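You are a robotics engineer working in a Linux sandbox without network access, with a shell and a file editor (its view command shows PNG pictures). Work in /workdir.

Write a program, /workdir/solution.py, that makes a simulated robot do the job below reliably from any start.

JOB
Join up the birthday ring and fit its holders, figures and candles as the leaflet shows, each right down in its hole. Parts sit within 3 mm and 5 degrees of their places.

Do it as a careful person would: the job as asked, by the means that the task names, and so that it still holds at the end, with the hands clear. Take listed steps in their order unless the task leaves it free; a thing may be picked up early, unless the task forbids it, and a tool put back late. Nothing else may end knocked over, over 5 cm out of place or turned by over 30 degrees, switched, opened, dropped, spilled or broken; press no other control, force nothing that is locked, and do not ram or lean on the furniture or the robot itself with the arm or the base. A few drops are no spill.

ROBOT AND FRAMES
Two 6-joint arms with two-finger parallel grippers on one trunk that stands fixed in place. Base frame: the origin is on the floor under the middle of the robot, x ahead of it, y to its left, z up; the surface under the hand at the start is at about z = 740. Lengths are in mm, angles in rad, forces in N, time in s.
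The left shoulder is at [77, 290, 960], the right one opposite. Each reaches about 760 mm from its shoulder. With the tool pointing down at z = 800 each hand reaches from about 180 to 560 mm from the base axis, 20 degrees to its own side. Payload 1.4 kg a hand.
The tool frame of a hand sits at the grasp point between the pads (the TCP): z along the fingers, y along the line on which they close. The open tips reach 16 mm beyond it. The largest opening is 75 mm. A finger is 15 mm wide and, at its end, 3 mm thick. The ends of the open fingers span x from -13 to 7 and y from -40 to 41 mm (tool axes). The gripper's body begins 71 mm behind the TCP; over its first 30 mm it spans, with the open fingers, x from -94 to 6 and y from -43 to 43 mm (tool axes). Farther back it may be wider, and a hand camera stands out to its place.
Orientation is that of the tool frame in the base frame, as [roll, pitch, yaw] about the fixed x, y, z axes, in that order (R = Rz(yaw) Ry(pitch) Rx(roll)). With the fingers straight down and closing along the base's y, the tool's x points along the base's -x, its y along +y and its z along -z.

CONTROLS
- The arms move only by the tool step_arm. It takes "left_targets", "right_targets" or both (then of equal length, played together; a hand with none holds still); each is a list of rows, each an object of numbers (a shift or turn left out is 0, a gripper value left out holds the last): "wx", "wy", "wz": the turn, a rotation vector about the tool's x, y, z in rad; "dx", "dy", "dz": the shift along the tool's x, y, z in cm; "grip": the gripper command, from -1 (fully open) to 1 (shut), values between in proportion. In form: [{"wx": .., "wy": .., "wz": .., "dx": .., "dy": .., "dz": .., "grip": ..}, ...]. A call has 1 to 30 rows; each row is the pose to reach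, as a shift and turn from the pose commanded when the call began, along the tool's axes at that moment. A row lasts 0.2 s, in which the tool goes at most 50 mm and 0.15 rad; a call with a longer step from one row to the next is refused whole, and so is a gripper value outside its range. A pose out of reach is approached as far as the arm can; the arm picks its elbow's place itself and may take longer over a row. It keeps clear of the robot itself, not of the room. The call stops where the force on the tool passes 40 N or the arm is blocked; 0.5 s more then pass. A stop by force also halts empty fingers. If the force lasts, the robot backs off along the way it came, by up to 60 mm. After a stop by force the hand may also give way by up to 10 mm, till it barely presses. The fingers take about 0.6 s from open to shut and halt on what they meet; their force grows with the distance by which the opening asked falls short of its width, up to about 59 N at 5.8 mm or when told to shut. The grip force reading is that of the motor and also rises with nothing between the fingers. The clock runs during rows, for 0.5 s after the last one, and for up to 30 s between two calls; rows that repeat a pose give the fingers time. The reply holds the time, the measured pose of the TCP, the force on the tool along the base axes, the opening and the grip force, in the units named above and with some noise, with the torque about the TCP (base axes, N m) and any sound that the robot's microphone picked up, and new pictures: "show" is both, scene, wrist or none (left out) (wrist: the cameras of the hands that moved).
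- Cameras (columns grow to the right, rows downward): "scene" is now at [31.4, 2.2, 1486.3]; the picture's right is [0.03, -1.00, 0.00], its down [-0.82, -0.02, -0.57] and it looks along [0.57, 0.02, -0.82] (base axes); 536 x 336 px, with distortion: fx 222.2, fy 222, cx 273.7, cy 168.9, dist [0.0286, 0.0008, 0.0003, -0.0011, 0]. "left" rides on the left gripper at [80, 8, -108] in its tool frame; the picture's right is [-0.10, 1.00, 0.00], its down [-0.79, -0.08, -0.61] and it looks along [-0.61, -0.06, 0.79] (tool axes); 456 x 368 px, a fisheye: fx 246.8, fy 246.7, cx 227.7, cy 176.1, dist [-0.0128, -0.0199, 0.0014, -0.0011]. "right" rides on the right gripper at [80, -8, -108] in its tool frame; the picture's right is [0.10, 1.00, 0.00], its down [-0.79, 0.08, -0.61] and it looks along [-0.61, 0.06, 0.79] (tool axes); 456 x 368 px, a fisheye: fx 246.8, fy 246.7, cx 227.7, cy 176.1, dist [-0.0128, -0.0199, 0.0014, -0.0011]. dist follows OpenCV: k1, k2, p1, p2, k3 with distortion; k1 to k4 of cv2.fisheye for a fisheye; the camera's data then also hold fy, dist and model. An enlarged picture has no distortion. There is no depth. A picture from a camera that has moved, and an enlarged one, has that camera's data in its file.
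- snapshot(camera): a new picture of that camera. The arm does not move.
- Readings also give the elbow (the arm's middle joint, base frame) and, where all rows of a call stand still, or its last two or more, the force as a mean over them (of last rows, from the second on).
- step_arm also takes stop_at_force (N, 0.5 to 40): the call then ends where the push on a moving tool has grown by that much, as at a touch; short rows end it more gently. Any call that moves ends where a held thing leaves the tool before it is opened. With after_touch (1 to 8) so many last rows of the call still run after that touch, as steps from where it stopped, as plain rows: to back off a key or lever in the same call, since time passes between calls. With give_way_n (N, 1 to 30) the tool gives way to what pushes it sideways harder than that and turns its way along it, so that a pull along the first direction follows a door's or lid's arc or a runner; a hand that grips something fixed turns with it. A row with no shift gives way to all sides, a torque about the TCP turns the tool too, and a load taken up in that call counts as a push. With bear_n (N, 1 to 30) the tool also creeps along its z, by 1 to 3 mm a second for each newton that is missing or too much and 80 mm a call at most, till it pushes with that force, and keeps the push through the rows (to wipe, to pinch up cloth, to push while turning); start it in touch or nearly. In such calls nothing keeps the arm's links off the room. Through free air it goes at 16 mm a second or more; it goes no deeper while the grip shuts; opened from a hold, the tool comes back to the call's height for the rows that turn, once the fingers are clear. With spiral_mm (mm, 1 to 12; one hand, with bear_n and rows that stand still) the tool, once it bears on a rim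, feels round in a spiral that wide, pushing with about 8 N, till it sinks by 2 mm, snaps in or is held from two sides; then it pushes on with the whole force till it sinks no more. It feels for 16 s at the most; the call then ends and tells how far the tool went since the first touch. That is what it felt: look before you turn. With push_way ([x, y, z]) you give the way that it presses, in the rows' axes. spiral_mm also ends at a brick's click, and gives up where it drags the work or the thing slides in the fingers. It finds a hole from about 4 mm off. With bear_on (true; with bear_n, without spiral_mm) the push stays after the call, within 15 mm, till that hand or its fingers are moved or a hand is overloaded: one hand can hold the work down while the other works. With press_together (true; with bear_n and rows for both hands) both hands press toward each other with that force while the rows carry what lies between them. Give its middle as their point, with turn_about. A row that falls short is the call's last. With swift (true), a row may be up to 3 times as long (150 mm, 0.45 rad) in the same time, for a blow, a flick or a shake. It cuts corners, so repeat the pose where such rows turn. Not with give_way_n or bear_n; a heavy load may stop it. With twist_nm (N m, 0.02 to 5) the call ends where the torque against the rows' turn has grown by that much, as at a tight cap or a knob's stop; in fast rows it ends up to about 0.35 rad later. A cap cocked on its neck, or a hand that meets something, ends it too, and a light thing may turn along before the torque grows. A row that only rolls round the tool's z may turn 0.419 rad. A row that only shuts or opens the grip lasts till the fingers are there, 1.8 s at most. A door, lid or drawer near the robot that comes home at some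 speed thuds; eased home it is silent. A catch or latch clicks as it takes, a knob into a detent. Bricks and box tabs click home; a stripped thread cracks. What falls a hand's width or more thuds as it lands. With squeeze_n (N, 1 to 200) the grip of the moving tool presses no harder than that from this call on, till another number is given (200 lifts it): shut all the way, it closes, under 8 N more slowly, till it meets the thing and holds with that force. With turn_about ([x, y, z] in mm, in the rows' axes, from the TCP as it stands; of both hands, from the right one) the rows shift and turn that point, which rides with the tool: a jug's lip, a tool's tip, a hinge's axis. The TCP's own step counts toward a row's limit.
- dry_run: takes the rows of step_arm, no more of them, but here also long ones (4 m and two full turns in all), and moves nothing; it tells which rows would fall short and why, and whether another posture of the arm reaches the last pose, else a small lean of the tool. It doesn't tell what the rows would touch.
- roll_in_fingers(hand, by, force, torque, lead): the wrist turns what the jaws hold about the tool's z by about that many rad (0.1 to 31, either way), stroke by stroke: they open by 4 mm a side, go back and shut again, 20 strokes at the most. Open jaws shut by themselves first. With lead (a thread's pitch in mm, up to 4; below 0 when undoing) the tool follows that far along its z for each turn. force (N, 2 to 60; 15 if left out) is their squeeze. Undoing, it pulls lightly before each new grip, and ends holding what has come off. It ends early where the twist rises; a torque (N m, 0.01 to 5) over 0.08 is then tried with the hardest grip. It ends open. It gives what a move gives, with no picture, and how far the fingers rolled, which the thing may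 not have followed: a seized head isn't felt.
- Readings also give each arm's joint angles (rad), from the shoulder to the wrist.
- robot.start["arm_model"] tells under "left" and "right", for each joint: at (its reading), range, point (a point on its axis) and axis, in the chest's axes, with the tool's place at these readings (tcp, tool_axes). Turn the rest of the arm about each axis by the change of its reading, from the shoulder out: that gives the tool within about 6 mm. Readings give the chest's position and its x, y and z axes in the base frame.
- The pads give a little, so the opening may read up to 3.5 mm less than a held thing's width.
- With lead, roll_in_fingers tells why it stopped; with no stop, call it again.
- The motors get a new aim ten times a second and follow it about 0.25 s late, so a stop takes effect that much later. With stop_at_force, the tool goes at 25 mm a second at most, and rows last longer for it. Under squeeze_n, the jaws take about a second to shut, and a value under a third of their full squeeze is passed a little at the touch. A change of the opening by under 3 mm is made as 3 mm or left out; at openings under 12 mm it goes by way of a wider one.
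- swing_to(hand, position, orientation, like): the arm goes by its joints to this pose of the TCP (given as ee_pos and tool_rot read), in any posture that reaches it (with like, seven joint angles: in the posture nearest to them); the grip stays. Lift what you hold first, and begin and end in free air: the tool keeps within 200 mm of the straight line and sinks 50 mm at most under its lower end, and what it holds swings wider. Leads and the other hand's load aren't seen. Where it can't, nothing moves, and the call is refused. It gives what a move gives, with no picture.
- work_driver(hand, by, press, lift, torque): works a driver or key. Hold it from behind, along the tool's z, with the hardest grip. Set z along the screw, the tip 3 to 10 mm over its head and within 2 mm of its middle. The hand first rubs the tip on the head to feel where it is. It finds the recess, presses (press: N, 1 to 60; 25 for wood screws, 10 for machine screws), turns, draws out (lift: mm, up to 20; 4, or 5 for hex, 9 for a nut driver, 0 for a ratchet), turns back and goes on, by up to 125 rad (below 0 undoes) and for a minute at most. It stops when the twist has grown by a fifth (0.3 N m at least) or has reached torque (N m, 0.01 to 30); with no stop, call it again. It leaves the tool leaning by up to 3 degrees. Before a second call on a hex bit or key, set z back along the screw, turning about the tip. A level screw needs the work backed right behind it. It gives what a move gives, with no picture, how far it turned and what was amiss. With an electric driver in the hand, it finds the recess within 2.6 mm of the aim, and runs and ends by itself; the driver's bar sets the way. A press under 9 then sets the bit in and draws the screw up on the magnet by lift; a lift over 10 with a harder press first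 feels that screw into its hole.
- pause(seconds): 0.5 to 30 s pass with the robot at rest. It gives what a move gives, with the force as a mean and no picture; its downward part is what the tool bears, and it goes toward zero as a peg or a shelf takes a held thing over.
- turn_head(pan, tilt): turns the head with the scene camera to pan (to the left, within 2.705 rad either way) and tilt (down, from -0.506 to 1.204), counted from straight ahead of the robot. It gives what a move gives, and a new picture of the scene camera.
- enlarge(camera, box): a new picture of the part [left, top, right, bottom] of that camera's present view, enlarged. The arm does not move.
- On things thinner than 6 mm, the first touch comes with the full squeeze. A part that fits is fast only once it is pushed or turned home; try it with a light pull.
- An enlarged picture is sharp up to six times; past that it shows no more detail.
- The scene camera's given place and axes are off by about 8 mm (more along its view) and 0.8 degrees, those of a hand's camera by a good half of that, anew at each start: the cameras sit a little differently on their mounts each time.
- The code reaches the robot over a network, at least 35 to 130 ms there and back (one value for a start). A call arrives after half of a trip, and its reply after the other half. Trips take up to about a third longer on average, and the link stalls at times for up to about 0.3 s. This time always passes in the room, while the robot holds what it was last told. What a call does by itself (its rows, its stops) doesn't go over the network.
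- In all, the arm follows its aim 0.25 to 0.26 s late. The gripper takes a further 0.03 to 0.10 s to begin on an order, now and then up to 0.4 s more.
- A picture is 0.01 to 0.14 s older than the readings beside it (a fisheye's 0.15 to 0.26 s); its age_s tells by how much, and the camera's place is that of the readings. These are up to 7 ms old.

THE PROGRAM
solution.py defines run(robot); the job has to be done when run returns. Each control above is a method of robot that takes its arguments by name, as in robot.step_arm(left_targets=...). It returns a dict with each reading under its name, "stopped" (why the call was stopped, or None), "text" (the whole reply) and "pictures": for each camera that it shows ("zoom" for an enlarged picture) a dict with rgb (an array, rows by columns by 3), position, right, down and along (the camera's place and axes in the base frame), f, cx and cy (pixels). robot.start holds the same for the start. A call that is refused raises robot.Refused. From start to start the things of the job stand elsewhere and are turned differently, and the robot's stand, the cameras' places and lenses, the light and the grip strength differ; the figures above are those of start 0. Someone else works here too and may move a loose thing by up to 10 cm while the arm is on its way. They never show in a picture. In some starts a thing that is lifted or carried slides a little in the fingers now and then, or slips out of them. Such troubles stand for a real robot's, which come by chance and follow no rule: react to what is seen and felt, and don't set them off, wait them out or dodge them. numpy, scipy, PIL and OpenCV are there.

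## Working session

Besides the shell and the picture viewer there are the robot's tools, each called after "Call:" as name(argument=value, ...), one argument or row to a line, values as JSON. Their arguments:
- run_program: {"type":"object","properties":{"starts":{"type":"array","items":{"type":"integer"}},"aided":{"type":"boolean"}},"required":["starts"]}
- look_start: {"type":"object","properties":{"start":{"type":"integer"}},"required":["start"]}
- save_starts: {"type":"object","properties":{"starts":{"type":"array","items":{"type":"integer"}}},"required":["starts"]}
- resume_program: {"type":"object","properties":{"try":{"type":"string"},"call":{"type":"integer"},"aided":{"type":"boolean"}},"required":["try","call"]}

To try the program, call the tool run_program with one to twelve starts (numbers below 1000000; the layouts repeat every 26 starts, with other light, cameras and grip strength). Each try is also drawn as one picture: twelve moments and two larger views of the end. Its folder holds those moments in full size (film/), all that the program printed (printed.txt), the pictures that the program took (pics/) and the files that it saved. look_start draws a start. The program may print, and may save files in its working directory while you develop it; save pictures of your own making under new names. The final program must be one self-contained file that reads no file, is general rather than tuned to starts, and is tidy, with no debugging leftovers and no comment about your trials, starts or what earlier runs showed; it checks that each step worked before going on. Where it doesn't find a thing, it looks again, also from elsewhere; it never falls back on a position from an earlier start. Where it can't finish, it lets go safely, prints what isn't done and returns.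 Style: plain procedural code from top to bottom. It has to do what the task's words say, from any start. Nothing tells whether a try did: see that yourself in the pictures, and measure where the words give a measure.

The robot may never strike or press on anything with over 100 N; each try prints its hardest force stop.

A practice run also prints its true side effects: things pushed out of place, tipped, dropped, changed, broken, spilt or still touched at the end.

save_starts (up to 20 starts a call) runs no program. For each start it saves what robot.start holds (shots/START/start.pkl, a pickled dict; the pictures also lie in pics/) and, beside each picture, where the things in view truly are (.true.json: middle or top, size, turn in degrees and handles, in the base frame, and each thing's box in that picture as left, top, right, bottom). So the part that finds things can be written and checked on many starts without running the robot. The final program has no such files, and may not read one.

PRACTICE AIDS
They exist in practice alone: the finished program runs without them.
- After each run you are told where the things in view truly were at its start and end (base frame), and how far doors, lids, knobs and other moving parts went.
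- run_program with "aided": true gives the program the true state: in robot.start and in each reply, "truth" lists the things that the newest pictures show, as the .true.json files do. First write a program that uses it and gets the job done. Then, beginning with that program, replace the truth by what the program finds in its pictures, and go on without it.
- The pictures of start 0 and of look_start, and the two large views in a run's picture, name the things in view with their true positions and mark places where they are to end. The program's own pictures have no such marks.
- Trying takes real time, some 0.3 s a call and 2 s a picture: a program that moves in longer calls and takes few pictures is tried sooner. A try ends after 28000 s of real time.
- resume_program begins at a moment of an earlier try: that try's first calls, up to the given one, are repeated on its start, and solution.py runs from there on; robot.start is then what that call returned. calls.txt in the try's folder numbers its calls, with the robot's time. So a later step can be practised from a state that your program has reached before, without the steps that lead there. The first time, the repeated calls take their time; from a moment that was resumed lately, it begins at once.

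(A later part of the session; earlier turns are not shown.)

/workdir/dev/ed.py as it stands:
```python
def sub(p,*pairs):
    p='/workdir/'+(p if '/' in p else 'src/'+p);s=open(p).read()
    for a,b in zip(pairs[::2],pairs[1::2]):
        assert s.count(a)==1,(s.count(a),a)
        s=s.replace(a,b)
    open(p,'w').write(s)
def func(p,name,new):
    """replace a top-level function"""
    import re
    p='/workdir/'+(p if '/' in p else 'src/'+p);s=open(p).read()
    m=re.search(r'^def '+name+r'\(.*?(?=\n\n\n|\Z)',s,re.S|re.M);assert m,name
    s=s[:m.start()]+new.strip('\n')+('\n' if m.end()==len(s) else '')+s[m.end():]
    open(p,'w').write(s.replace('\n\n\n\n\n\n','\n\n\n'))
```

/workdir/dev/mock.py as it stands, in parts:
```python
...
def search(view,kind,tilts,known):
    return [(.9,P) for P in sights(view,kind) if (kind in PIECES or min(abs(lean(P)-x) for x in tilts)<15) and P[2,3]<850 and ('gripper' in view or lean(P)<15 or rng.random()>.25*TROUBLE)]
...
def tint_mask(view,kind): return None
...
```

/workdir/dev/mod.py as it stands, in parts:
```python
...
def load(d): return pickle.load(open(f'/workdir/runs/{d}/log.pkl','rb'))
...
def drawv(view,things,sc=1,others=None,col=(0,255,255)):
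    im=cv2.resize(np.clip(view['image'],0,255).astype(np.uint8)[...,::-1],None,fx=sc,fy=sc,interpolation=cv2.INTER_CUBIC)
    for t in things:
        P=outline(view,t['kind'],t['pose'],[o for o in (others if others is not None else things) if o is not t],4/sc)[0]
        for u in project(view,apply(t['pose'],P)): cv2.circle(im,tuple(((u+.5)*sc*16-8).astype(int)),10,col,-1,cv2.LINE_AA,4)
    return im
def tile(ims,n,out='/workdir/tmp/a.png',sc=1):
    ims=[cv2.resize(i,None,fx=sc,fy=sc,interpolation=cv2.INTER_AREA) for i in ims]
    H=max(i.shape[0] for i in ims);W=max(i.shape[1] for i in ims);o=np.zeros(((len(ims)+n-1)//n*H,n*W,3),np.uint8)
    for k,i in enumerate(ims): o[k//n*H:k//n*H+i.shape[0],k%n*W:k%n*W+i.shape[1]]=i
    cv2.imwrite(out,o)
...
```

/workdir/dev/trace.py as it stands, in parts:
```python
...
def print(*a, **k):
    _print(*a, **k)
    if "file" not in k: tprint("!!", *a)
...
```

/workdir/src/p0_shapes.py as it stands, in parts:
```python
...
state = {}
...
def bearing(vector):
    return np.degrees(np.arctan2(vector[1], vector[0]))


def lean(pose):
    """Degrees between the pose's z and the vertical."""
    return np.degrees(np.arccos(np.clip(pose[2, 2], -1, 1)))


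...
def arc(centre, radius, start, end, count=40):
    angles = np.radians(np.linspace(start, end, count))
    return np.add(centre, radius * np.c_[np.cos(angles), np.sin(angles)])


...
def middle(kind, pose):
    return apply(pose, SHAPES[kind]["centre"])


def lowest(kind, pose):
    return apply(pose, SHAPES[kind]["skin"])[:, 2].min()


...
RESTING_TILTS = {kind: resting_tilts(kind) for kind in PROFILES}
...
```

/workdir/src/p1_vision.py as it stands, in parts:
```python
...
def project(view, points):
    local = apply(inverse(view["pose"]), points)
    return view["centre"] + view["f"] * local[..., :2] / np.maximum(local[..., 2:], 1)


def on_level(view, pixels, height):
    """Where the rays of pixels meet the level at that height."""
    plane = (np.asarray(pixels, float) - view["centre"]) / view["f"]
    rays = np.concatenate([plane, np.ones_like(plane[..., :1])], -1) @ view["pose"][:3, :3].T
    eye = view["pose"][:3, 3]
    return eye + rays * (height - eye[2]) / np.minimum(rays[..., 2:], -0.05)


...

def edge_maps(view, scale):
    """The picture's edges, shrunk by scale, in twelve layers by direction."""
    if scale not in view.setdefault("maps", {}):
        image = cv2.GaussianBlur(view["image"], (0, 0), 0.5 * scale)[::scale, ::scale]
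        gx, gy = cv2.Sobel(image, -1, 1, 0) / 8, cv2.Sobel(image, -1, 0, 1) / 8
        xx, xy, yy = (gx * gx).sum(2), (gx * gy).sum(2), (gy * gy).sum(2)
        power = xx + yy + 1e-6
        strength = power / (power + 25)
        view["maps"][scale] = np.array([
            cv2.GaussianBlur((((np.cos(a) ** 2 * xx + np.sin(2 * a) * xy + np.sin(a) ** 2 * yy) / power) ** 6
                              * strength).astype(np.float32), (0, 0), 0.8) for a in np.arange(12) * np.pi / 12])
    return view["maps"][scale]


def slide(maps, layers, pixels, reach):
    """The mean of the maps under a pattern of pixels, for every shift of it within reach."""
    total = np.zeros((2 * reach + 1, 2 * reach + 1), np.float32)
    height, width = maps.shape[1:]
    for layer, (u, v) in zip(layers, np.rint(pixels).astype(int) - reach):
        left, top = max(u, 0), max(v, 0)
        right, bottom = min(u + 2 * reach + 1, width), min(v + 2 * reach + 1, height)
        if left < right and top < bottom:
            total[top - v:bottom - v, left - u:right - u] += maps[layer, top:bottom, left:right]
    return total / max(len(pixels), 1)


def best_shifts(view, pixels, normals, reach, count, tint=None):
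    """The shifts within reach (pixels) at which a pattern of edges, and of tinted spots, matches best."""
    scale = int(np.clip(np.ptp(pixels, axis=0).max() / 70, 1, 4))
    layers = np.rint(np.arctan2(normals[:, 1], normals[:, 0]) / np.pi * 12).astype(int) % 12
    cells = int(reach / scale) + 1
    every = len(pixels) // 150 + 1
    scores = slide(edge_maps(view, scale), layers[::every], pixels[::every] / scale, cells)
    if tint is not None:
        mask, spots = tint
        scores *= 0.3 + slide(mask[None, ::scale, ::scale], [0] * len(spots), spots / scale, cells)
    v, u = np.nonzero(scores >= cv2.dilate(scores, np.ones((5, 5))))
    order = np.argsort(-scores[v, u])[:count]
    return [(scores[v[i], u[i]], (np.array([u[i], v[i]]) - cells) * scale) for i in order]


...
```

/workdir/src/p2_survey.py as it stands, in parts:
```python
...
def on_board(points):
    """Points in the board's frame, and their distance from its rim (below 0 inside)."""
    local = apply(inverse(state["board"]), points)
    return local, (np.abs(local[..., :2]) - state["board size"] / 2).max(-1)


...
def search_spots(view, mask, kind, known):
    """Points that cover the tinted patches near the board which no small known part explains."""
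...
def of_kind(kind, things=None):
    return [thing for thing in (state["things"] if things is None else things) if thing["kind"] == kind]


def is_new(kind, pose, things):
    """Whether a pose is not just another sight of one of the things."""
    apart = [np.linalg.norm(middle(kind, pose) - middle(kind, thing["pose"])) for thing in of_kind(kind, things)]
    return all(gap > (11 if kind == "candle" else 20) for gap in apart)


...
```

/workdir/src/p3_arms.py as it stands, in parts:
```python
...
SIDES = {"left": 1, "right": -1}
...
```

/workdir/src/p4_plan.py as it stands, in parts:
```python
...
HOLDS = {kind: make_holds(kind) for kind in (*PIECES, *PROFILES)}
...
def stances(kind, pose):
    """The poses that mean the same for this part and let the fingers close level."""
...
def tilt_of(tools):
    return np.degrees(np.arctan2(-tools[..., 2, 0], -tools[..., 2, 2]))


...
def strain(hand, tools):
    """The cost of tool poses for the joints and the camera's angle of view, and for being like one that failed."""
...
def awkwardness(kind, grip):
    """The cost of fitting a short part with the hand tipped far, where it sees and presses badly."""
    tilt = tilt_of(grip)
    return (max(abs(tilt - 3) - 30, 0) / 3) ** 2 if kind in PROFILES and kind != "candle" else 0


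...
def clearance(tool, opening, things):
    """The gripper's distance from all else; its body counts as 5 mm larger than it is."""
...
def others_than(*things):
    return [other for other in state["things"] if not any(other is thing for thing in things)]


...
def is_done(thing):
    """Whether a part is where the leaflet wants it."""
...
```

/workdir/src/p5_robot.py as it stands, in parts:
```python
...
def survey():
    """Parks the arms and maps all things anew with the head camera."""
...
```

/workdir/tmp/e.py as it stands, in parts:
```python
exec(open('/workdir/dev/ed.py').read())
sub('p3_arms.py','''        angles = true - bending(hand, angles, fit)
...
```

```bash
cd /workdir; head -30 runs/020_start29/calls.txt | tr '\n' ';'; echo; ls -la runs/020_start28 runs/020_start28/pics | head -50; cat dev/trace.py
```

```text
1 0.0 s snapshot;2 0.1 s snapshot;3 4.5 s step_arm;4 5.2 s swing_to;5 7.8 s step_arm;6 8.5 s swing_to;7 9.7 s turn_head;8 9.8 s enlarge;9 9.8 s enlarge;10 9.9 s enlarge;11 9.9 s enlarge;12 10.0 s enlarge;13 10.0 s enlarge;14 10.1 s enlarge;15 10.1 s enlarge;16 10.2 s enlarge;17 10.2 s enlarge;18 10.3 s enlarge;19 10.3 s enlarge;20 16.5 s step_arm;21 20.1 s step_arm;22 20.3 s enlarge;23 25.4 s step_arm;24 28.9 s step_arm;25 29.2 s enlarge;26 34.5 s step_arm;27 38.0 s step_arm;28 38.3 s enlarge;29 40.6 s step_arm;30 44.9 s step_arm;
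runs/020_start28:
total 1340
drwxr-xr-x  4 agent agent    4096 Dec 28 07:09 .
drwxr-xr-x 66 agent agent    4096 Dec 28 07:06 ..
-rw-r--r--  1 agent agent     317 Jan  1  1970 calls.txt
drwxr-xr-x  2 agent agent    4096 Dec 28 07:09 film
-rw-r--r--  1 agent agent 1251624 Jan  1  1970 film.png
drwxr-xr-x  2 agent agent    4096 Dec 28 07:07 pics
-rw-r--r--  1 agent agent       0 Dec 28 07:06 printed.txt
-rw-r--r--  1 agent agent   97483 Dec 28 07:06 solution.py
-rw-r--r--  1 agent agent       0 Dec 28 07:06 trace.txt

runs/020_start28/pics:
total 3984
drwxr-xr-x 2 agent agent   4096 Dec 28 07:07 .
drwxr-xr-x 4 agent agent   4096 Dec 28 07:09 ..
-rw-r--r-- 1 agent agent    274 Jan  1  1970 000_left.json
-rw-r--r-- 1 agent agent 242147 Jan  1  1970 000_left.png
-rw-r--r-- 1 agent agent    274 Jan  1  1970 000_right.json
-rw-r--r-- 1 agent agent 293699 Jan  1  1970 000_right.png
-rw-r--r-- 1 agent agent    271 Jan  1  1970 000_scene.json
-rw-r--r-- 1 agent agent 255100 Jan  1  1970 000_scene.png
-rw-r--r-- 1 agent agent    274 Jan  1  1970 001_left.json
-rw-r--r-- 1 agent agent 243772 Jan  1  1970 001_left.png
-rw-r--r-- 1 agent agent    275 Jan  1  1970 002_right.json
-rw-r--r-- 1 agent agent 293192 Jan  1  1970 002_right.png
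-rw-r--r-- 1 agent agent    271 Jan  1  1970 008_scene.json
-rw-r--r-- 1 agent agent 256027 Jan  1  1970 008_scene.png
-rw-r--r-- 1 agent agent    192 Jan  1  1970 009_zoom.json
-rw-r--r-- 1 agent agent 259347 Jan  1  1970 009_zoom.png
-rw-r--r-- 1 agent agent    193 Jan  1  1970 010_zoom.json
-rw-r--r-- 1 agent agent 221715 Jan  1  1970 010_zoom.png
-rw-r--r-- 1 agent agent    193 Jan  1  1970 011_zoom.json
-rw-r--r-- 1 agent agent 272376 Jan  1  1970 011_zoom.png
-rw-r--r-- 1 agent agent    194 Jan  1  1970 012_zoom.json
-rw-r--r-- 1 agent agent 212000 Jan  1  1970 012_zoom.png
-rw-r--r-- 1 agent agent    193 Jan  1  1970 013_zoom.json
-rw-r--r-- 1 agent agent 205527 Jan  1  1970 013_zoom.png
-rw-r--r-- 1 agent agent    192 Jan  1  1970 014_zoom.json
-rw-r--r-- 1 agent agent 216751 Jan  1  1970 014_zoom.png
-rw-r--r-- 1 agent agent    192 Jan  1  1970 015_zoom.json
-rw-r--r-- 1 agent agent 228650 Jan  1  1970 015_zoom.png
-rw-r--r-- 1 agent agent    193 Jan  1  1970 016_zoom.json
-rw-r--r-- 1 agent agent 185263 Jan  1  1970 016_zoom.png
-rw-r--r-- 1 agent agent    194 Jan  1  1970 017_zoom.json
-rw-r--r-- 1 agent agent 183466 Jan  1  1970 017_zoom.png
-rw-r--r-- 1 agent agent    195 Jan  1  1970 018_zoom.json
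-rw-r--r-- 1 agent agent 192636 Jan  1  1970 018_zoom.png
-rw-r--r-- 1 agent agent    195 Jan  1  1970 019_zoom.json
-rw-r--r-- 1 agent agent 201003 Jan  1  1970 019_zoom.png


# ================= development trace (never part of the final program)
import pickle, time, traceback
np.set_printoptions(precision=2, suppress=True, linewidth=200)
T0 = time.time(); CAP = 1550
TR = {"n": 0, "log": [], "out": open("trace.txt", "w"), "truth": None}
def tprint(*a):
    print("%6.1f" % state["reply"]["t"], *a, *([f"[real {time.time() - T0:.0f} cpu {time.process_time():.0f}]"] if str(a[0])[:4] in ("PICK", "SURV", "PLAC") else []), file=TR["out"], flush=True)
def _wrap(name, after=None, before=None):
    fn = globals()[name]
    def w(*a, **k):
        b = before(*a, **k) if before else None
        r = fn(*a, **k)
        if after: after(r, b, *a, **k)
        return r
    globals()[name] = w
def _called(r, b, name, **k):
    TR["n"] += 1
    if state["reply"]["t"] > CAP: raise KeyboardInterrupt("cap")
    if r.get("truth"): TR["truth"] = r["truth"]
    TR["log"].append((TR["n"], name, {q: v for q, v in k.items() if not q.endswith("targets")}, {q: v for q, v in r.items() if q not in ("pictures", "text")}))
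    if r.get("stopped"): tprint("STOPPED", name, r["stopped"])
    if "ound" in r.get("text", ""): tprint("SOUND", [l for l in r["text"].split("\n") if "ound" in l])
_wrap("call", _called)
def _slim(t): return {k: (v.copy() if hasattr(v, "copy") else v) for k, v in t.items() if k in ("kind", "pose", "error", "in hand")}
def _save_view(tag, view):
    v = {k: x for k, x in view.items() if k not in ("maps", "hsv", "image")}
    v["jpg"] = cv2.imencode(".jpg", np.clip(view["image"], 0, 255).astype(np.uint8), [1, 96])[1]
    v.update(things=[_slim(t) for t in state["things"]], n=TR["n"], tag=tag, truth=TR["truth"], world={k: state.get(k) for k in ("board", "board size", "leaflet")})
    TR.setdefault("views", []).append(v); return v
def _hv(r, b, hand, *a): r["rec"] = _save_view(hand, r); r["rec"]["fits"] = []; r["rec"]["arm"] = {k: np.copy(x) for k, x in state[hand].items() if k != "lens"}
_wrap("hand_view", _hv)
def _measured(r, b, view, kind, prior, cov, others=(), reach=10.0):
    if "rec" in view:
        view["rec"]["fits"].append(dict(kind=kind, prior=prior, cov=cov, reach=reach, pose=r[0], found=r[2], info=r[1], cam=view["pose"], gripper=view["gripper"], others=[_slim(t) for t in others]))
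        d = between(prior, r[0]); sd = np.sqrt(np.diag(np.linalg.inv(r[1] + np.linalg.inv(cov))))
        tprint(f"   #{TR['n']} see {kind} f={view['f']:.0f} found {r[2]:.2f} d", np.r_[np.degrees(d[:3]), d[3:]].round(1), "sd", np.r_[np.degrees(sd[:3]), sd[3:]].round(1))
_wrap("measure", _measured)
_wrap("head_view", lambda r, b: TR.update(head=r))
def _surveyed(r, b):
    _save_view("head", TR["head"]); tprint("SURVEY", len(state["things"]), "missing", missing_steps(), " ".join("%s(%d,%d,%d/%d)" % (t["kind"][:3], *t["pose"][:3, 3].round(), lean(t["pose"])) for t in state["things"] if not is_done(t) and t["kind"] not in RACKS)); _dump()
_wrap("survey", _surveyed)
_wrap("seek", lambda r, b, hand, point, kind: tprint("SEEK", hand, kind, point.round(), r, (state["things"][-1]["pose"][:3, 3].round(), int(lean(state["things"][-1]["pose"]))) if r else ""))
_wrap("fit_mount", lambda r, b, hand, view: tprint("mount", hand, "%.2f" % state[hand]["mount found"], (between(state[hand]["given mount"], state[hand]["mount"]) * (57.3, 57.3, 57.3, 1, 1, 1)).round(2)))
_wrap("calibrate", lambda r, b, hand: tprint("CAL", hand, state[hand]["fit"]))
def _tl(T): return int(np.degrees(np.arctan2(-T[2, 0], -T[2, 2])))
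_wrap("pick", lambda r, b, p: tprint("  picked" if state["held"] is not None else "  NOT PICKED", opening_of(p["hand"])), lambda p: tprint(f"PICK #{TR['n']}", p["thing"]["kind"], p["hand"], p["thing"]["pose"][:3, 3].round(), "tilt", _tl(p["tool"]), "cost %.1f" % p["cost"], "rest" * bool(p.get("rest"))))
_wrap("place", lambda r, b, p: (tprint("  placed; done:", is_done(p["thing"]), "off", np.round(offset_from(p["thing"]["kind"], p["thing"]["pose"], min(seats(p["thing"]["kind"]) or [p["goal"]], key=lambda s: np.linalg.norm(s[:3, 3] - p["goal"][:3, 3]))), 2), "lean %.1f" % lean(p["thing"]["pose"])), _dump()), lambda p: tprint(f"PLACE #{TR['n']}", p["thing"]["kind"], p["goal"][:3, 3].round(), "tilt", _tl(p["goal"] @ p["hold"]["grip"])))
def _off(r, b, kind, pose, goal):
    if state["held"] is not None: tprint("  offset beside %.2f above %.2f" % r, joint_errors(pose, goal).ravel().round(1) if kind in PIECES else (pose[:3, 3] - goal[:3, 3]).round(1), "tilt %.1f" % lean(inverse(goal) @ pose), "chord %.2f" % chord_error((pose if kind == "orange" else of_kind("orange")[0]["pose"]), of_kind("blue")[0]["pose"]) if kind in PIECES[1:] else "")
_wrap("offset_from", _off)
_wrap("ease", lambda r, b, hand, tool, *a: tprint("  ease", (tool[:3, 3] - b[:3, 3]).round(1), "err", (true_tool(hand)[:3, 3] - tool[:3, 3]).round(1), "F", state["reply"][hand + "_contact_force"]), lambda hand, *a: true_tool(hand))
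_wrap("travel", lambda r, b, hand, tool: tprint("  travel to", tool[:3, 3].round(), "err", (true_tool(hand)[:3, 3] - tool[:3, 3]).round(1)))
def _dump(): pickle.dump((TR["log"], TR.get("views", []), {h: {k: x for k, x in state[h].items() if k != "lens"} for h in SIDES}), open("trace.pkl", "wb"))
_print = print
def print(*a, **k):
    _print(*a, **k)
    if "file" not in k: tprint("!!", *a)
_run = run
def run(robot):
    try: _run(robot)
    except BaseException: print(traceback.format_exc()[-500:] if state["reply"]["t"] <= CAP else f"CAP {missing_steps()}")
    _dump(); _print("t", state["reply"]["t"], "calls", TR["n"])
```

```bash
cd /workdir; cat runs/020_start32/printed.txt | head -30; cat tmp/ins.sh; cat tmp/pl2.py; cat dev/mod.py
```

```text
Trying again: there is no way to move the holder
Trying again: there is no way to move the holder
Trying again: there is no way to move the holder
Trying again: there is no way to move the holder
Trying again: there is no way to move the holder
Trying again: there is no way to move the holder
Trying again: there is no way to move the holder
Trying again: there is no way to move the holder
Trying again: there is no way to move the holder
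Trying again: there is no way to move the holder
Trying again: there is no way to move the holder
Trying again: there is no way to move the holder
Trying again: there is no way to move the holder
Trying again: there is no way to move the holder
Trying again: there is no way to move the holder
Not done: holder, toadstool, fir, pear, candle
t 498.0 calls 331
#!/bin/bash
# ins.sh RUN from to : compact insertion trace
sed -n "$2,$3p" /workdir/runs/$1/trace.txt | python3 -c "
import sys,re
o=''
for l in sys.stdin:
    l=re.sub(r'\s+',' ',l).replace('[ ','[').replace(' ]',']')
    if ' ease ' in l: m=re.search(r'ease (\[.*?\]) err (\[.*?\]) F \[.*, (.*?)\]',l);o+=f'\n mv{m[1]} err{m[2]} F{m[3]}'
    elif ' see ' in l: m=re.search(r'(#\d+) see (\w+) f=\d+ found (\S+) d (\[.*?\])',l);o+=f' {m[1]}{m[2][:3]}{m[3][1:]}'+(m[4] if '$4' else '')
    elif 'offset' in l: m=re.search(r'(\[.*?\]) (tilt \S+)',l);o+=f' => {m[1]} {m[2]}'
    else: o+='\n'+l[:110]
print(o)"
# pl2.py kind n [seed]: planner on dropped parts
exec(open('/workdir/dev/mod.py').read())
import collections
kind=sys.argv[1];rng=np.random.default_rng(int(sys.argv[3]) if len(sys.argv)>3 else 0);res=collections.Counter();t0=time.time()
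ORDER=[*PIECES,'holder','toadstool','fir','pear','candle']
for h in SIDES: state[h]=dict(fit=USUAL_FIT,drift=np.eye(4))
def wground(P): return np.where(on_board(P)[1]<0,BOARD_Z,TABLE_Z)
def scene(L):
    W=pickle.load(open(f'/workdir/tmp/mos/{L}.world','rb'));state.update({k:W[k] for k in('board','board size','leaflet')},things=[dict(kind=t['kind'],pose=t['pose'].copy()) for t in W['things']],held=None);state['busy hand']='left'
    b=of_kind('blue')[0];b['pose']=laid_flat('blue',b['pose'])
    for k in ORDER[1:ORDER.index(kind)]:
        for t,S in zip(of_kind(k),seats(k)): t['pose']=S
    T=of_kind(kind);n=rng.integers(len(T))
    for t,S in list(zip(T,open_seats(kind)))[:n]: t['pose']=S
    t=T[n];a=middle(kind,t['pose']);b=middle(kind,open_seats(kind)[0])
    for i in range(300):
        p=(a+(b-a)*rng.uniform())[:2]+rng.normal(size=2)*35
        P=resting_pose(kind,(*p,0),rng.choice(RESTING_TILTS[kind][1:] if kind in PROFILES else [0]),rng.uniform(0,360));s=apply(P,SHAPES[kind]['skin']);P=raised(P,(wground(s)-s[:,2]).max())
        if thing_gap(apply(P,SHAPES[kind]['skin']),others_than(t)).min()>0 and on_board(P[:3,3])[0][0]<150: break
    t['pose']=P
    for o,S in zip(T[n+1:],open_seats(kind)[1:]): o['pose']=S
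    return t
for i in range(int(sys.argv[2])):
    L=rng.choice([0,1,2,3,4,5,6,7,8,9,10,12,13,14]);t=scene(L);P=t['pose'];steps=[]
    for j in range(4):
        p=plan_step(kind)
        if p is None: steps.append('NONE');break
        steps.append('%s%d>%d(%.0f)'%(p['hand'][0],tilt_of(p['tool']),tilt_of(p['goal']@p['hold']['grip']),p['cost']));p['thing']['pose']=p['goal'];state['busy hand']=p['hand']
        if not p['rest']: break
    res[len(steps) if steps[-1]!='NONE' else 'none']+=1
    if steps[-1]=='NONE' or len(steps)>2 or len(sys.argv)>4:
        s=apply(P,SHAPES[kind]['skin']);o=min(others_than(t),key=lambda o:thing_gap(s,[o]).min())
        print(L,middle(kind,P).round(),'lean %.0f dir %.0f'%(lean(P),bearing(P[:3,2])),'near',o['kind'],'%.0f'%thing_gap(s,[o]).min(),' '.join(steps),flush=True)
print(kind,RESTING_TILTS.get(kind),dict(res),'%.0fs'%(time.time()-t0))
import glob,pickle,time,sys
exec(''.join(open(f).read() for f in sorted(glob.glob('/workdir/src/p*.py'))))
state.update({"failed tools":[],"held":None})
np.set_printoptions(precision=2,suppress=True,linewidth=170)
def load(d): return pickle.load(open(f'/workdir/runs/{d}/log.pkl','rb'))
def asview(p):
    R=np.array([p['right'],p['down'],p['along']]).T
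    return dict(image=cv2.GaussianBlur(p['rgb'].astype(np.float32),(0,0),0.7),f=p['f'],centre=np.array([p['cx'],p['cy']]),pose=frame(Rotation.from_matrix(R).as_matrix(),p['position']))
def drawv(view,things,sc=1,others=None,col=(0,255,255)):
    im=cv2.resize(np.clip(view['image'],0,255).astype(np.uint8)[...,::-1],None,fx=sc,fy=sc,interpolation=cv2.INTER_CUBIC)
    for t in things:
        P=outline(view,t['kind'],t['pose'],[o for o in (others if others is not None else things) if o is not t],4/sc)[0]
        for u in project(view,apply(t['pose'],P)): cv2.circle(im,tuple(((u+.5)*sc*16-8).astype(int)),10,col,-1,cv2.LINE_AA,4)
    return im
def tile(ims,n,out='/workdir/tmp/a.png',sc=1):
    ims=[cv2.resize(i,None,fx=sc,fy=sc,interpolation=cv2.INTER_AREA) for i in ims]
    H=max(i.shape[0] for i in ims);W=max(i.shape[1] for i in ims);o=np.zeros(((len(ims)+n-1)//n*H,n*W,3),np.uint8)
    for k,i in enumerate(ims): o[k//n*H:k//n*H+i.shape[0],k%n*W:k%n*W+i.shape[1]]=i
    cv2.imwrite(out,o)
def survey_log(st):
    return load([d for d in sorted(glob.glob(f'/workdir/runs/00[567]_start{st}'))][-1].split('/')[-1])
def truth_things(L):
    T=[r['truth'] for t,r in L if r.get('truth')]
    T=T[0] if isinstance(T[0],list) else T[0]['things'];o=[]
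    for t in T:
        k=t['name'].split();k=k[0] if k[0] not in('candle','birthday') else 'holder' if k[0]=='candle' else 'candle'
        if k in PIECES:
            P=turn('z',t['yaw']+90);P=shift(*(np.array(t['centre'])-apply(P,(70.7,0,10))))@P
        else: P=shift(*t['centre'][:2],t['foot_top_z'][0])
        o.append(dict(kind=k,pose=P,tilt=t['tilt'],centre=np.array(t['centre'])))
    return o
def mos(st):
    m,T=pickle.load(open(f'/workdir/tmp/mos/{st}.pkl','rb'));m['image']=m['image'].astype(np.float32);return m,T
```

```bash
cd /workdir; cat runs/020_start28/pics/008_scene.json runs/020_start28/pics/009_zoom.json; cat > tmp/rep28.py <<'E'
exec(open('/workdir/dev/mod.py').read())
import json,resource
from PIL import Image
d='/workdir/runs/020_start28/pics/'
def pic(n):
    j=json.load(open(d+n+'.json'));j['rgb']=np.array(Image.open(d+n+'.png').convert('RGB'));return j
class R:
    n=8
    def turn_head(s,**k): return {'pictures':{'scene':pic('008_scene')}}
    def enlarge(s,**k): s.n+=1;print(s.n,k,flush=True);return {'pictures':{'zoom':pic('%03d_zoom'%s.n)}}
state.update(robot=R(),things=[]);state['busy hand']='left'
park=lambda h:0
t=time.time();survey();print(time.time()-t,len(state['things']),resource.getrusage(0).ru_maxrss/1e3)
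E
python3 tmp/rep28.py 2>&1 | tail -20
```

```text
{"position": [25.9, 22.3, 1483.9], "right": [0.2963, -0.9551, 0.0], "down": [-0.8037, -0.2493, -0.5403], "along": [0.516, 0.1601, -0.8415], "f": 223.3, "cx": 273.7, "cy": 168.9, "fy": 223.0, "dist": [0.0286, 0.0008, 0.0003, -0.0011, 0], "model": "radial", "age_s": 0.035}{"position": [26.0, 22.3, 1483.9], "right": [0.2962, -0.9551, 0.0], "down": [-0.8037, -0.2492, -0.5403], "along": [0.5161, 0.16, -0.8415], "f": 332.8, "cx": 290.0, "cy": 110.9, "age_s": 0.018}9 {'camera': 'scene', 'box': [74, 96, 441, 317]}
10 {'camera': 'scene', 'box': [100, 96, 216, 169]}
11 {'camera': 'scene', 'box': [210, 96, 326, 169]}
12 {'camera': 'scene', 'box': [320, 96, 436, 169]}
13 {'camera': 'scene', 'box': [30, 163, 146, 236]}
14 {'camera': 'scene', 'box': [140, 163, 256, 236]}
15 {'camera': 'scene', 'box': [250, 163, 366, 236]}
16 {'camera': 'scene', 'box': [360, 163, 476, 236]}
17 {'camera': 'scene', 'box': [211, 230, 327, 303]}
18 {'camera': 'scene', 'box': [321, 230, 437, 303]}
19 {'camera': 'scene', 'box': [364, 263, 480, 336]}
22.166319131851196 20 584.38
```

```bash
free -m; cat /sys/fs/cgroup/memory.max /sys/fs/cgroup/memory.events /sys/fs/cgroup/memory.peak 2>&1; dmesg 2>/dev/null | tail -5; nproc; grep -h "SURVEY" /workdir/runs/020_start2[679]/trace.txt | cut -c1-30,300-500 | head; grep -h "real" /workdir/runs/020_start26/trace.txt | tail -1 | cut -c1-200
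```

```text
               total        used        free      shared  buff/cache   available
Mem:            3984         350        3264          13         603        3634
Swap:              0           0           0
cat: /sys/fs/cgroup/memory.max: No such file or directory
cat: /sys/fs/cgroup/memory.events: No such file or directory
cat: /sys/fs/cgroup/memory.peak: No such file or directory
2
  10.1 SURVEY 20 missing ['ora0) hol(319,-172,748/0) hol(424,-199,740/0) hol(397,-73,748/0) hol(369,-2,748/0) hol(336,-86,748/0) hol(315,15,748/0) [real 206 cpu 31]
1145.8 SURVEY 20 missing []  [
  10.3 SURVEY 20 missing ['ora,748/0) hol(314,-253,748/0) hol(255,-138,748/0) hol(255,-63,748/0) hol(253,-193,748/0) hol(337,-80,748/0) hol(311,-132,748/0) [real 222 cpu 29]
 279.1 SURVEY 20 missing ['hol-63,748/0) hol(254,-193,748/0) hol(337,-80,748/0) hol(311,-132,748/0) [real 1155 cpu 54]
 961.0 SURVEY 20 missing ['hol
1242.8 SURVEY 20 missing []  [
   9.7 SURVEY 20 missing ['ora) hol(358,-139,748/0) hol(400,-15,748/0) hol(373,-70,748/0) hol(306,6,748/0) hol(315,-61,748/0) hol(323,-204,746/64) [real 219 cpu 36]
1063.5 SURVEY 20 missing []  [
1145.8 SURVEY 20 missing []  [real 4419 cpu 108]
```

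```bash
cd /workdir; cp -r src src_020; cat dev/ed.py; python3 - <<'E'
exec(open('/workdir/dev/ed.py').read())
func('src/p1_vision.py','edge_maps','''def edge_maps(view, scale):
    """The picture's edges, shrunk by scale, in twelve layers by direction."""
    if scale not in view.setdefault("maps", {}):
        image = cv2.GaussianBlur(view["image"], (0, 0), 0.5 * scale)[::scale, ::scale]
        xx, xy, yy = np.zeros((3, *image.shape[:2]), np.float32)
        for channel in cv2.split(image):
            gx, gy = cv2.Sobel(channel, -1, 1, 0, scale=1 / 8), cv2.Sobel(channel, -1, 0, 1, scale=1 / 8)
            xx, xy, yy = xx + gx * gx, xy + gx * gy, yy + gy * gy
        power = xx + yy + 1e-6
        strength = power / (power + 25)
        view["maps"][scale] = []
        for c, s in arc((0, 0), 1, 0, 165, 12).tolist():
            layer = ((c * c * xx + 2 * c * s * xy + s * s * yy) / power) ** 6 * strength
            view["maps"][scale].append(cv2.convertScaleAbs(cv2.GaussianBlur(layer, (0, 0), 0.8), alpha=255))
    return view["maps"][scale]
''')
sub('src/p1_vision.py','height, width = maps.shape[1:]','height, width = maps[0].shape','maps[layer, top:bottom, left:right]','maps[layer][top:bottom, left:right]','slide(mask[None, ::scale, ::scale], [0]','slide([mask[::scale, ::scale]], [0]')
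E
python3 tmp/mem.py; grep -n "SURVEY\|PICK\|PLACE\|!!" runs/020_start32/trace.txt | cut -c1-220 | sed -n '1,20p'
```

```text
def sub(p,*pairs):
    p='/workdir/'+(p if '/' in p else 'src/'+p);s=open(p).read()
    for a,b in zip(pairs[::2],pairs[1::2]):
        assert s.count(a)==1,(s.count(a),a)
        s=s.replace(a,b)
    open(p,'w').write(s)
def func(p,name,new):
    """replace a top-level function"""
    import re
    p='/workdir/'+(p if '/' in p else 'src/'+p);s=open(p).read()
    m=re.search(r'^def '+name+r'\(.*?(?=\n\n\n|\Z)',s,re.S|re.M);assert m,name
    s=s[:m.start()]+new.strip('\n')+('\n' if m.end()==len(s) else '')+s[m.end():]
    open(p,'w').write(s.replace('\n\n\n\n\n\n','\n\n\n'))
import (115.432, 115.188)
head_view [] (187.952, 286.844) 2.4 (1068, 1980, 3)
find_board [] (202.0, 286.844) 0.1 
search ['blue'] (335.54, 335.388) 1.7 
search ['orange'] (335.548, 335.388) 3.0 
search ['pink'] (335.556, 335.388) 5.6 
head_correction [] (336.716, 336.6) 0.1 
find_board [] (336.716, 336.6) 0.0 
search ['toadstool'] (336.792, 336.728) 0.2 
search ['fir'] (336.84, 336.728) 0.1 
search ['pear'] (336.84, 336.728) 0.3 
search ['candle'] (336.844, 336.728) 0.6 
search ['holder'] (336.844, 336.728) 0.6 
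find_rack ['candle rack'] (336.844, 336.728) 4.1 
find_rack ['figure rack'] (336.844, 336.728) 1.0 
take_stock [] (336.844, 336.728) 9.1 
1:  10.1 SURVEY 20 missing ['orange', 'pink', 'holder', 'toadstool', 'fir', 'pear', 'candle'] ora(458,530,748/0) pin(189,619,748/0) toa(407,-9,748/0) fir(408,-84,748/0) pea(406,66,748/0) can(481,52,748/0) can(482,-29,748
35:  65.5 PICK #25 orange left [460. 534. 748.] tilt 20 cost 3.0  [real 288 cpu 38]
42:  85.7 PLACE #33 orange [354. 256. 748.] tilt 20 [real 334 cpu 39]
71: 119.7 PICK #57 pink left [189. 619. 748.] tilt 5 cost 1.6  [real 478 cpu 40]
78: 136.4 PLACE #64 pink [356. 256. 748.] tilt 5 [real 518 cpu 41]
104: 165.5 PICK #87 holder left [281. -26. 748.] tilt 5 cost 0.7  [real 666 cpu 43]
111: 184.5 PLACE #95 holder [425. 314. 756.] tilt 5 [real 712 cpu 44]
132: 210.7 PICK #113 holder left [329.  67. 748.] tilt 5 cost 0.7  [real 814 cpu 46]
139: 228.5 PLACE #120 holder [372. 344. 757.] tilt 4 [real 849 cpu 47]
160: 255.4 PICK #138 holder left [263.  36. 748.] tilt 5 cost 0.7  [real 964 cpu 50]
167: 272.2 PLACE #145 holder [425. 198. 756.] tilt 5 [real 1000 cpu 50]
188: 297.2 PICK #163 holder left [349.  15. 748.] tilt 9 cost 0.7  [real 1126 cpu 51]
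195: 313.9 PLACE #170 holder [271. 287. 757.] tilt 9 [real 1165 cpu 52]
216: 338.2 !! Trying again: there is no way to move the holder
217: 349.9 SURVEY 20 missing ['holder', 'toadstool', 'fir', 'pear', 'candle'] toa(407,-9,748/0) fir(408,-84,748/0) pea(406,66,748/0) can(482,52,748/0) can(482,-29,748/0) can(483,-69,748/0) can(481,92,748/0) can(483,-109,
218: 349.9 !! Trying again: there is no way to move the holder
219: 359.4 SURVEY 20 missing ['holder', 'toadstool', 'fir', 'pear', 'candle'] toa(407,-9,748/0) fir(408,-84,748/0) pea(406,66,748/0) can(482,52,748/0) can(482,-29,748/0) can(483,-69,748/0) can(481,92,748/0) can(483,-109,
220: 359.4 !! Trying again: there is no way to move the holder
221: 369.7 SURVEY 20 missing ['holder', 'toadstool', 'fir', 'pear', 'candle'] toa(407,-9,748/0) fir(408,-84,748/0) pea(406,66,748/0) can(482,52,748/0) can(482,-29,748/0) can(483,-69,748/0) can(481,92,748/0) can(483,-109,
222: 369.7 !! Trying again: there is no way to move the holder
```

```bash
cd /workdir; cat > tmp/pl3.py <<'E'
exec(open('/workdir/dev/mod.py').read())
def world(run,i=-1):
    L,V,A=pickle.load(open(f'/workdir/runs/{run}/trace.pkl','rb'))
    H=[v for v in V if v['tag']=='head'][i]
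    state.update(H['world']);state['things']=[dict(t) for t in H['things']];state['busy hand']='left'
    for h in SIDES: state[h]=A[h]
    H['image']=cv2.imdecode(H['jpg'],1).astype(np.float32)
    return H
if __name__=='__main__':
    H=world(sys.argv[1],1)
    im=drawv(H,state['things']);p=project(H,np.array([middle(t['kind'],t['pose']) for t in state['things']]));lo=np.maximum(p.min(0)-120,0).astype(int);hi=(p.max(0)+120).astype(int)
    cv2.imwrite('/workdir/tmp/a.png',im[lo[1]:hi[1],lo[0]:hi[0]])
    print(state['board'],state['board size'])
    for t in of_kind('holder'):
        if is_done(t): continue
        print(middle('holder',t['pose']),lean(t['pose']),bearing(t['pose'][:3,2]),lowest('holder',t['pose']),on_board(middle('holder',t['pose']))[1])
        for hand in SIDES:
            for h in HOLDS['holder']:
                S=stances('holder',t['pose']);T=S@h['grip'];c=strain(hand,T)
                for k in range(len(T)):
                    if np.isfinite(c[k]): print(' ',hand,'hold tilt %.0f w %.0f'%(tilt_of(h['grip']),h['width']),'tool tilt %.0f'%tilt_of(T[k]),'strain %.1f'%c[k],'clear %.1f'%clearance(T[k],h['opening'],others_than(t)),'awk %.0f'%awkwardness('holder',h['grip']))
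E
python3 tmp/pl3.py 020_start32
```

```text
[[  1.    -0.01   0.   379.05]
 [  0.01   1.     0.   254.94]
 [  0.     0.     1.   748.  ]
 [  0.     0.     0.     1.  ]] [322.18 781.27]
[571.42 228.31 752.91] 125.91110871547477 -178.9499819925451 738.1310797829394 31.035525216970882
  left hold tilt -65 w 18 tool tilt 61 strain 3.6 clear -33.8 awk 160
  left hold tilt -60 w 18 tool tilt 66 strain 4.3 clear -48.2 awk 121
  left hold tilt -105 w 18 tool tilt 21 strain 0.2 clear -10.8 awk 676
  left hold tilt -90 w 18 tool tilt 36 strain 1.0 clear -6.8 awk 441
  left hold tilt -75 w 18 tool tilt 51 strain 2.4 clear -6.1 awk 256
[573.07 142.59 753.  ] 125.64451293950914 -178.08389181720418 738.2350288109898 31.929759816739534
  left hold tilt -65 w 18 tool tilt 61 strain 3.7 clear -32.9 awk 160
  left hold tilt -60 w 18 tool tilt 66 strain 4.4 clear -47.3 awk 121
  left hold tilt -105 w 18 tool tilt 21 strain 0.3 clear -12.5 awk 676
  left hold tilt -90 w 18 tool tilt 36 strain 1.1 clear -7.7 awk 441
  left hold tilt -75 w 18 tool tilt 51 strain 2.5 clear -7.0 awk 256
  right hold tilt -65 w 18 tool tilt 61 strain 6.0 clear -32.9 awk 160
  right hold tilt -60 w 18 tool tilt 66 strain 5.8 clear -47.3 awk 121
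```

View /workdir/tmp/a.png

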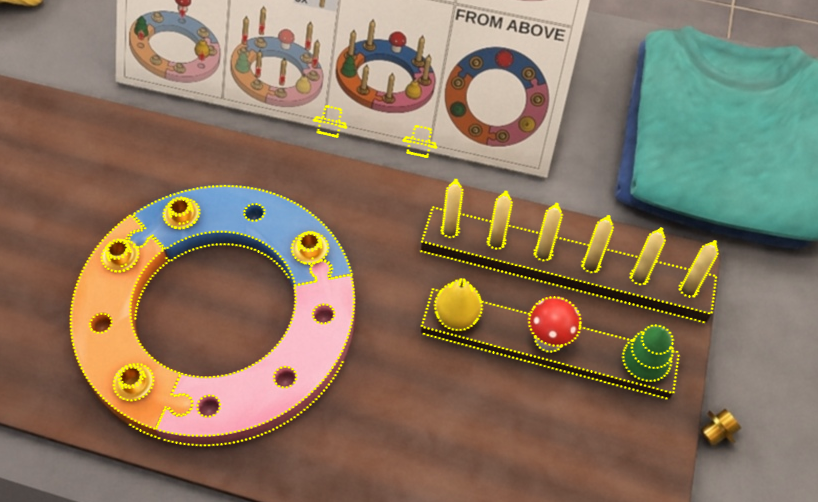

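```bash
cd /workdir; cat > tmp/s32.py <<'E'
exec(open('/workdir/tmp/pl3.py').read().split("if __name__")[0])
H=world(sys.argv[1],int(sys.argv[2]));kind=sys.argv[3]
known=[t for t in state['things'] if not(t['kind']==kind and lean(t['pose'])>20)]
mask=tint_mask(H,kind);spots,reach=search_spots(H,mask,kind,known);print(len(spots),[on_level(H,s,760).round()[:2].tolist() for s in spots])
GOOD_MATCH=0.3
for q,p in search(H,kind,RESTING_TILTS[kind][1:],known): print('%.2f'%q,middle(kind,p).round(),'%.0f %.0f'%(lean(p),bearing(p[:3,2])))
im=np.clip(H['image'],0,255).astype(np.uint8)[...,::-1].copy();im[mask>0]=im[mask>0]*0.5+(0,127,0)
for s in spots: cv2.circle(im,tuple(s.tolist()),6,(0,0,255),2)
cv2.imwrite('/workdir/tmp/a.png',cv2.resize(im,None,fx=.6,fy=.6,interpolation=cv2.INTER_AREA))
E
python3 tmp/s32.py 020_start32 0 holder
```

```text
60 [[549.0, 691.0], [547.0, 662.0], [539.0, 614.0], [546.0, 591.0], [512.0, 632.0], [534.0, 559.0], [510.0, 605.0], [517.0, 583.0], [488.0, 643.0], [486.0, 616.0], [458.0, 642.0], [456.0, 615.0], [429.0, 640.0], [427.0, 614.0], [405.0, 625.0], [403.0, 599.0], [228.0, 829.0], [218.0, 731.0], [173.0, 755.0], [180.0, 730.0], [186.0, 712.0], [180.0, 684.0], [165.0, 709.0], [379.0, -145.0], [265.0, 38.0], [282.0, -155.0], [327.0, -337.0], [486.0, -336.0], [557.0, 220.0], [310.0, -337.0], [560.0, 56.0], [166.0, 658.0], [437.0, -335.0], [557.0, 250.0], [285.0, -29.0], [558.0, 152.0], [558.0, 122.0], [294.0, -336.0], [334.0, 69.0], [465.0, -336.0], [555.0, 289.0], [363.0, -158.0], [405.0, -334.0], [221.0, 798.0], [556.0, 189.0], [272.0, -140.0], [267.0, -162.0], [240.0, 790.0], [267.0, -336.0], [555.0, 321.0], [433.0, 593.0], [315.0, 63.0], [171.0, 785.0], [194.0, 758.0], [358.0, -141.0], [206.0, 745.0], [247.0, 821.0], [556.0, 353.0], [558.0, 92.0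], [559.0, 28.0]]
0.86 [333.  66. 761.] 171 4
0.85 [333.  66. 761.] 171 3
0.84 [283. -29. 761.] 172 -16
0.81 [264.  35. 761.] 172 1
0.74 [572. 302. 753.] 126 -178
0.66 [265.  35. 763.] 48 -172
0.62 [330.  65. 762.] 123 4
0.60 [263.  36. 760.] 132 28
0.58 [561. 679. 754.] 120 173
0.57 [562. 680. 754.] 121 172
0.57 [330.  65. 762.] 122 11
0.57 [573. 140. 753.] 126 -178
0.57 [569. 322. 753.] 125 -180
0.56 [573. 140. 753.] 126 -178
0.56 [330.  65. 762.] 121 15
0.56 [ 376. -149.  752.] 63 -42
0.55 [330.  65. 762.] 121 15
0.55 [ 376. -149.  752.] 63 -42
0.55 [ 376. -149.  752.] 63 -42
0.54 [281. -29. 762.] 125 -18
0.54 [281. -28. 762.] 124 -19
0.53 [ 279. -157.  752.] 66 -70
0.50 [571. 228. 753.] 124 -178
0.48 [330.  65. 762.] 122 22
0.48 [575. 184. 753.] 127 -178
0.47 [330.  65. 762.] 122 -2
0.47 [281. -28. 762.] 124 4
0.47 [262.  35. 762.] 122 12
0.46 [263.  35. 762.] 125 -6
0.45 [557. 675. 751.] 66 -17
0.44 [557. 675. 751.] 67 -17
0.43 [330.  65. 762.] 121 13
0.43 [563. 692. 755.] 115 84
0.43 [330.  65. 762.] 123 8
0.42 [281. -29. 762.] 122 4
0.40 [562. 690. 753.] 126 76
0.36 [563. 692. 755.] 115 83
0.36 [ 374. -152.  752.] 62 107
0.35 [429. 587. 778.] 121 -76
0.33 [429. 587. 778.] 121 -76
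0.31 [ 374. -152.  752.] 60 105
```

View /workdir/tmp/a.png

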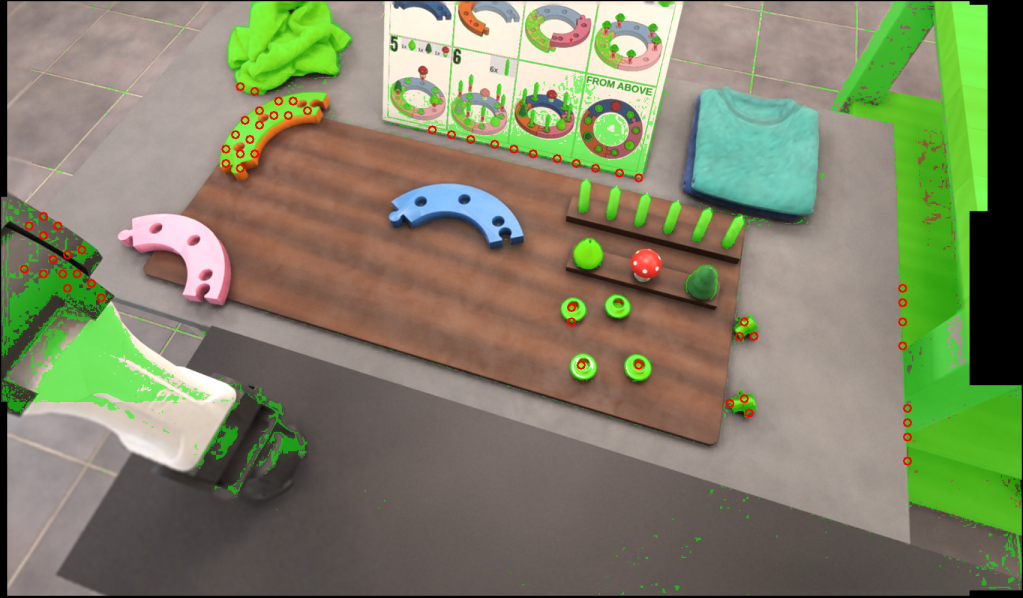

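```bash
cd /workdir; cat tmp/sv.py; ls tmp/mos | head -5; ls runs | tr '\n' ' '; cat > tmp/s33.py <<'E'
exec(open('/workdir/tmp/pl3.py').read().split("if __name__")[0])
ims=[];GOOD_MATCH=0.3
for run in ('020_start32','020_start29','020_start40'):
    H=world(run,0);kind='holder'
    known=[t for t in state['things'] if not(t['kind']==kind and lean(t['pose'])>20)]
    R=[];
    for q,p in search(H,kind,RESTING_TILTS[kind][1:],known):
        if middle(kind,p)[1]<-60 and is_new(kind,p,known+R): R.append(dict(kind=kind,pose=p));print(run,'%.2f'%q,middle(kind,p).round(),'%.0f %.0f'%(lean(p),bearing(p[:3,2])))
    for t in R:
        c=project(H,middle(kind,t['pose'])).astype(int)-35
        v=dict(H,image=H['image'][c[1]:c[1]+70,c[0]:c[0]+70],centre=H['centre']-c)
        ims+=[drawv(v,[],4),drawv(v,[t],4)]
tile(ims,4)
E
python3 tmp/s33.py
```

```text
exec(open('/workdir/dev/mod.py').read())
ims=[];cv2.setNumThreads(1)
_s=search
def search(view,kind,tilts,known):
    r=_s(view,kind,tilts,known);o=[];sel=list(known)
    for q,p in r:
        if is_new(kind,p,sel): o.append(q);sel.append(dict(kind=kind,pose=p))
    n=COUNTS[kind]-len(of_kind(kind,known));Q.append(f"{kind[:4]}{'L' if tilts[0] else ''}:"+'/'.join('%d'%(100*q) for q in o[max(0,n-2 if kind=='holder' else n-1):n+1]));return r
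for st in map(int,sys.argv[1:]):
    v,TH=mos(st);t0=time.time();Q=[]
    find_board(v)
    pcs=[]
    for k in PIECES:
        r=search(v,k,[0],[])
        if r and r[0][0]>GOOD_MATCH: pcs.append(sighted(v,k,r[0][1]))
    C=head_correction(v,pcs);v['pose']=C@v['pose']
    for p in pcs: p['pose']=C@refine(dict(v,pose=inverse(C)@v['pose']),p['kind'],p['pose'],p['pose'],spread(10,5,30,30))[0]
    find_board(v)
    T=take_stock(v,pcs);state['things']=T
    E=[]
    for t in TH:
        c=[middle(x['kind'],x['pose']) if t['kind'] not in PIECES else apply(x['pose'],(70.7,0,10)) for x in of_kind(t['kind'],T)]
        E.append(min((x-t['centre'] for x in c),key=np.linalg.norm) if c else [99]*3)
    E=np.array(E);m=np.median(E,0);m[2]=0
    print(st,len(T),' '.join(Q),'| off',m[:2].round(0),'max',abs(E-m).max(0).round(1),state['board size'].round(),np.array(state['leaflet']).astype(int),'%.0fs'%(time.time()-t0),flush=True)
    pickle.dump(dict({k:state[k] for k in('things','board','board size','leaflet')},cam=v['pose']),open(f'/workdir/tmp/mos/{st}.world','wb'))
    ims.append(drawv(v,T)[150:-200,250:-100])
tile(ims[:4],2,sc=.85)
0.cal
0.pkl
0.world
1.cal
1.pkl
002_start1 004_start0 005_start11 005_start6 006_start0 006_start1 006_start10 006_start12 006_start13 006_start2 006_start3 006_start4 006_start5 006_start7 006_start8 006_start9 007_start14 007_start15 007_start16 007_start17 007_start18 007_start19 007_start20 007_start21 007_start22 007_start23 007_start24 007_start25 008_start5 009_start5 010_start5 011_start1 011_start2 011_start31 011_start5 012_start1 013_start1 013_start5 014_start1 015_start3 015_start5 016_start14 016_start5 017_start11 017_start14 017_start5 017_start9 018_start5 019_start11 019_start14 019_start5 019_start9 020_start26 020_start27 020_start28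 020_start29 020_start30 020_start32 020_start33 020_start34 020_start37 020_start40 020_start41 020_start42 020_start32 0.56 [ 376. -149.  752.] 63 -42
020_start32 0.53 [ 279. -157.  752.] 66 -70
020_start29 0.51 [ 321. -216.  751.] 65 -88
020_start40 0.61 [ 334. -213.  752.] 64 -97
020_start40 0.54 [ 486. -242.  755.] 47 106
```

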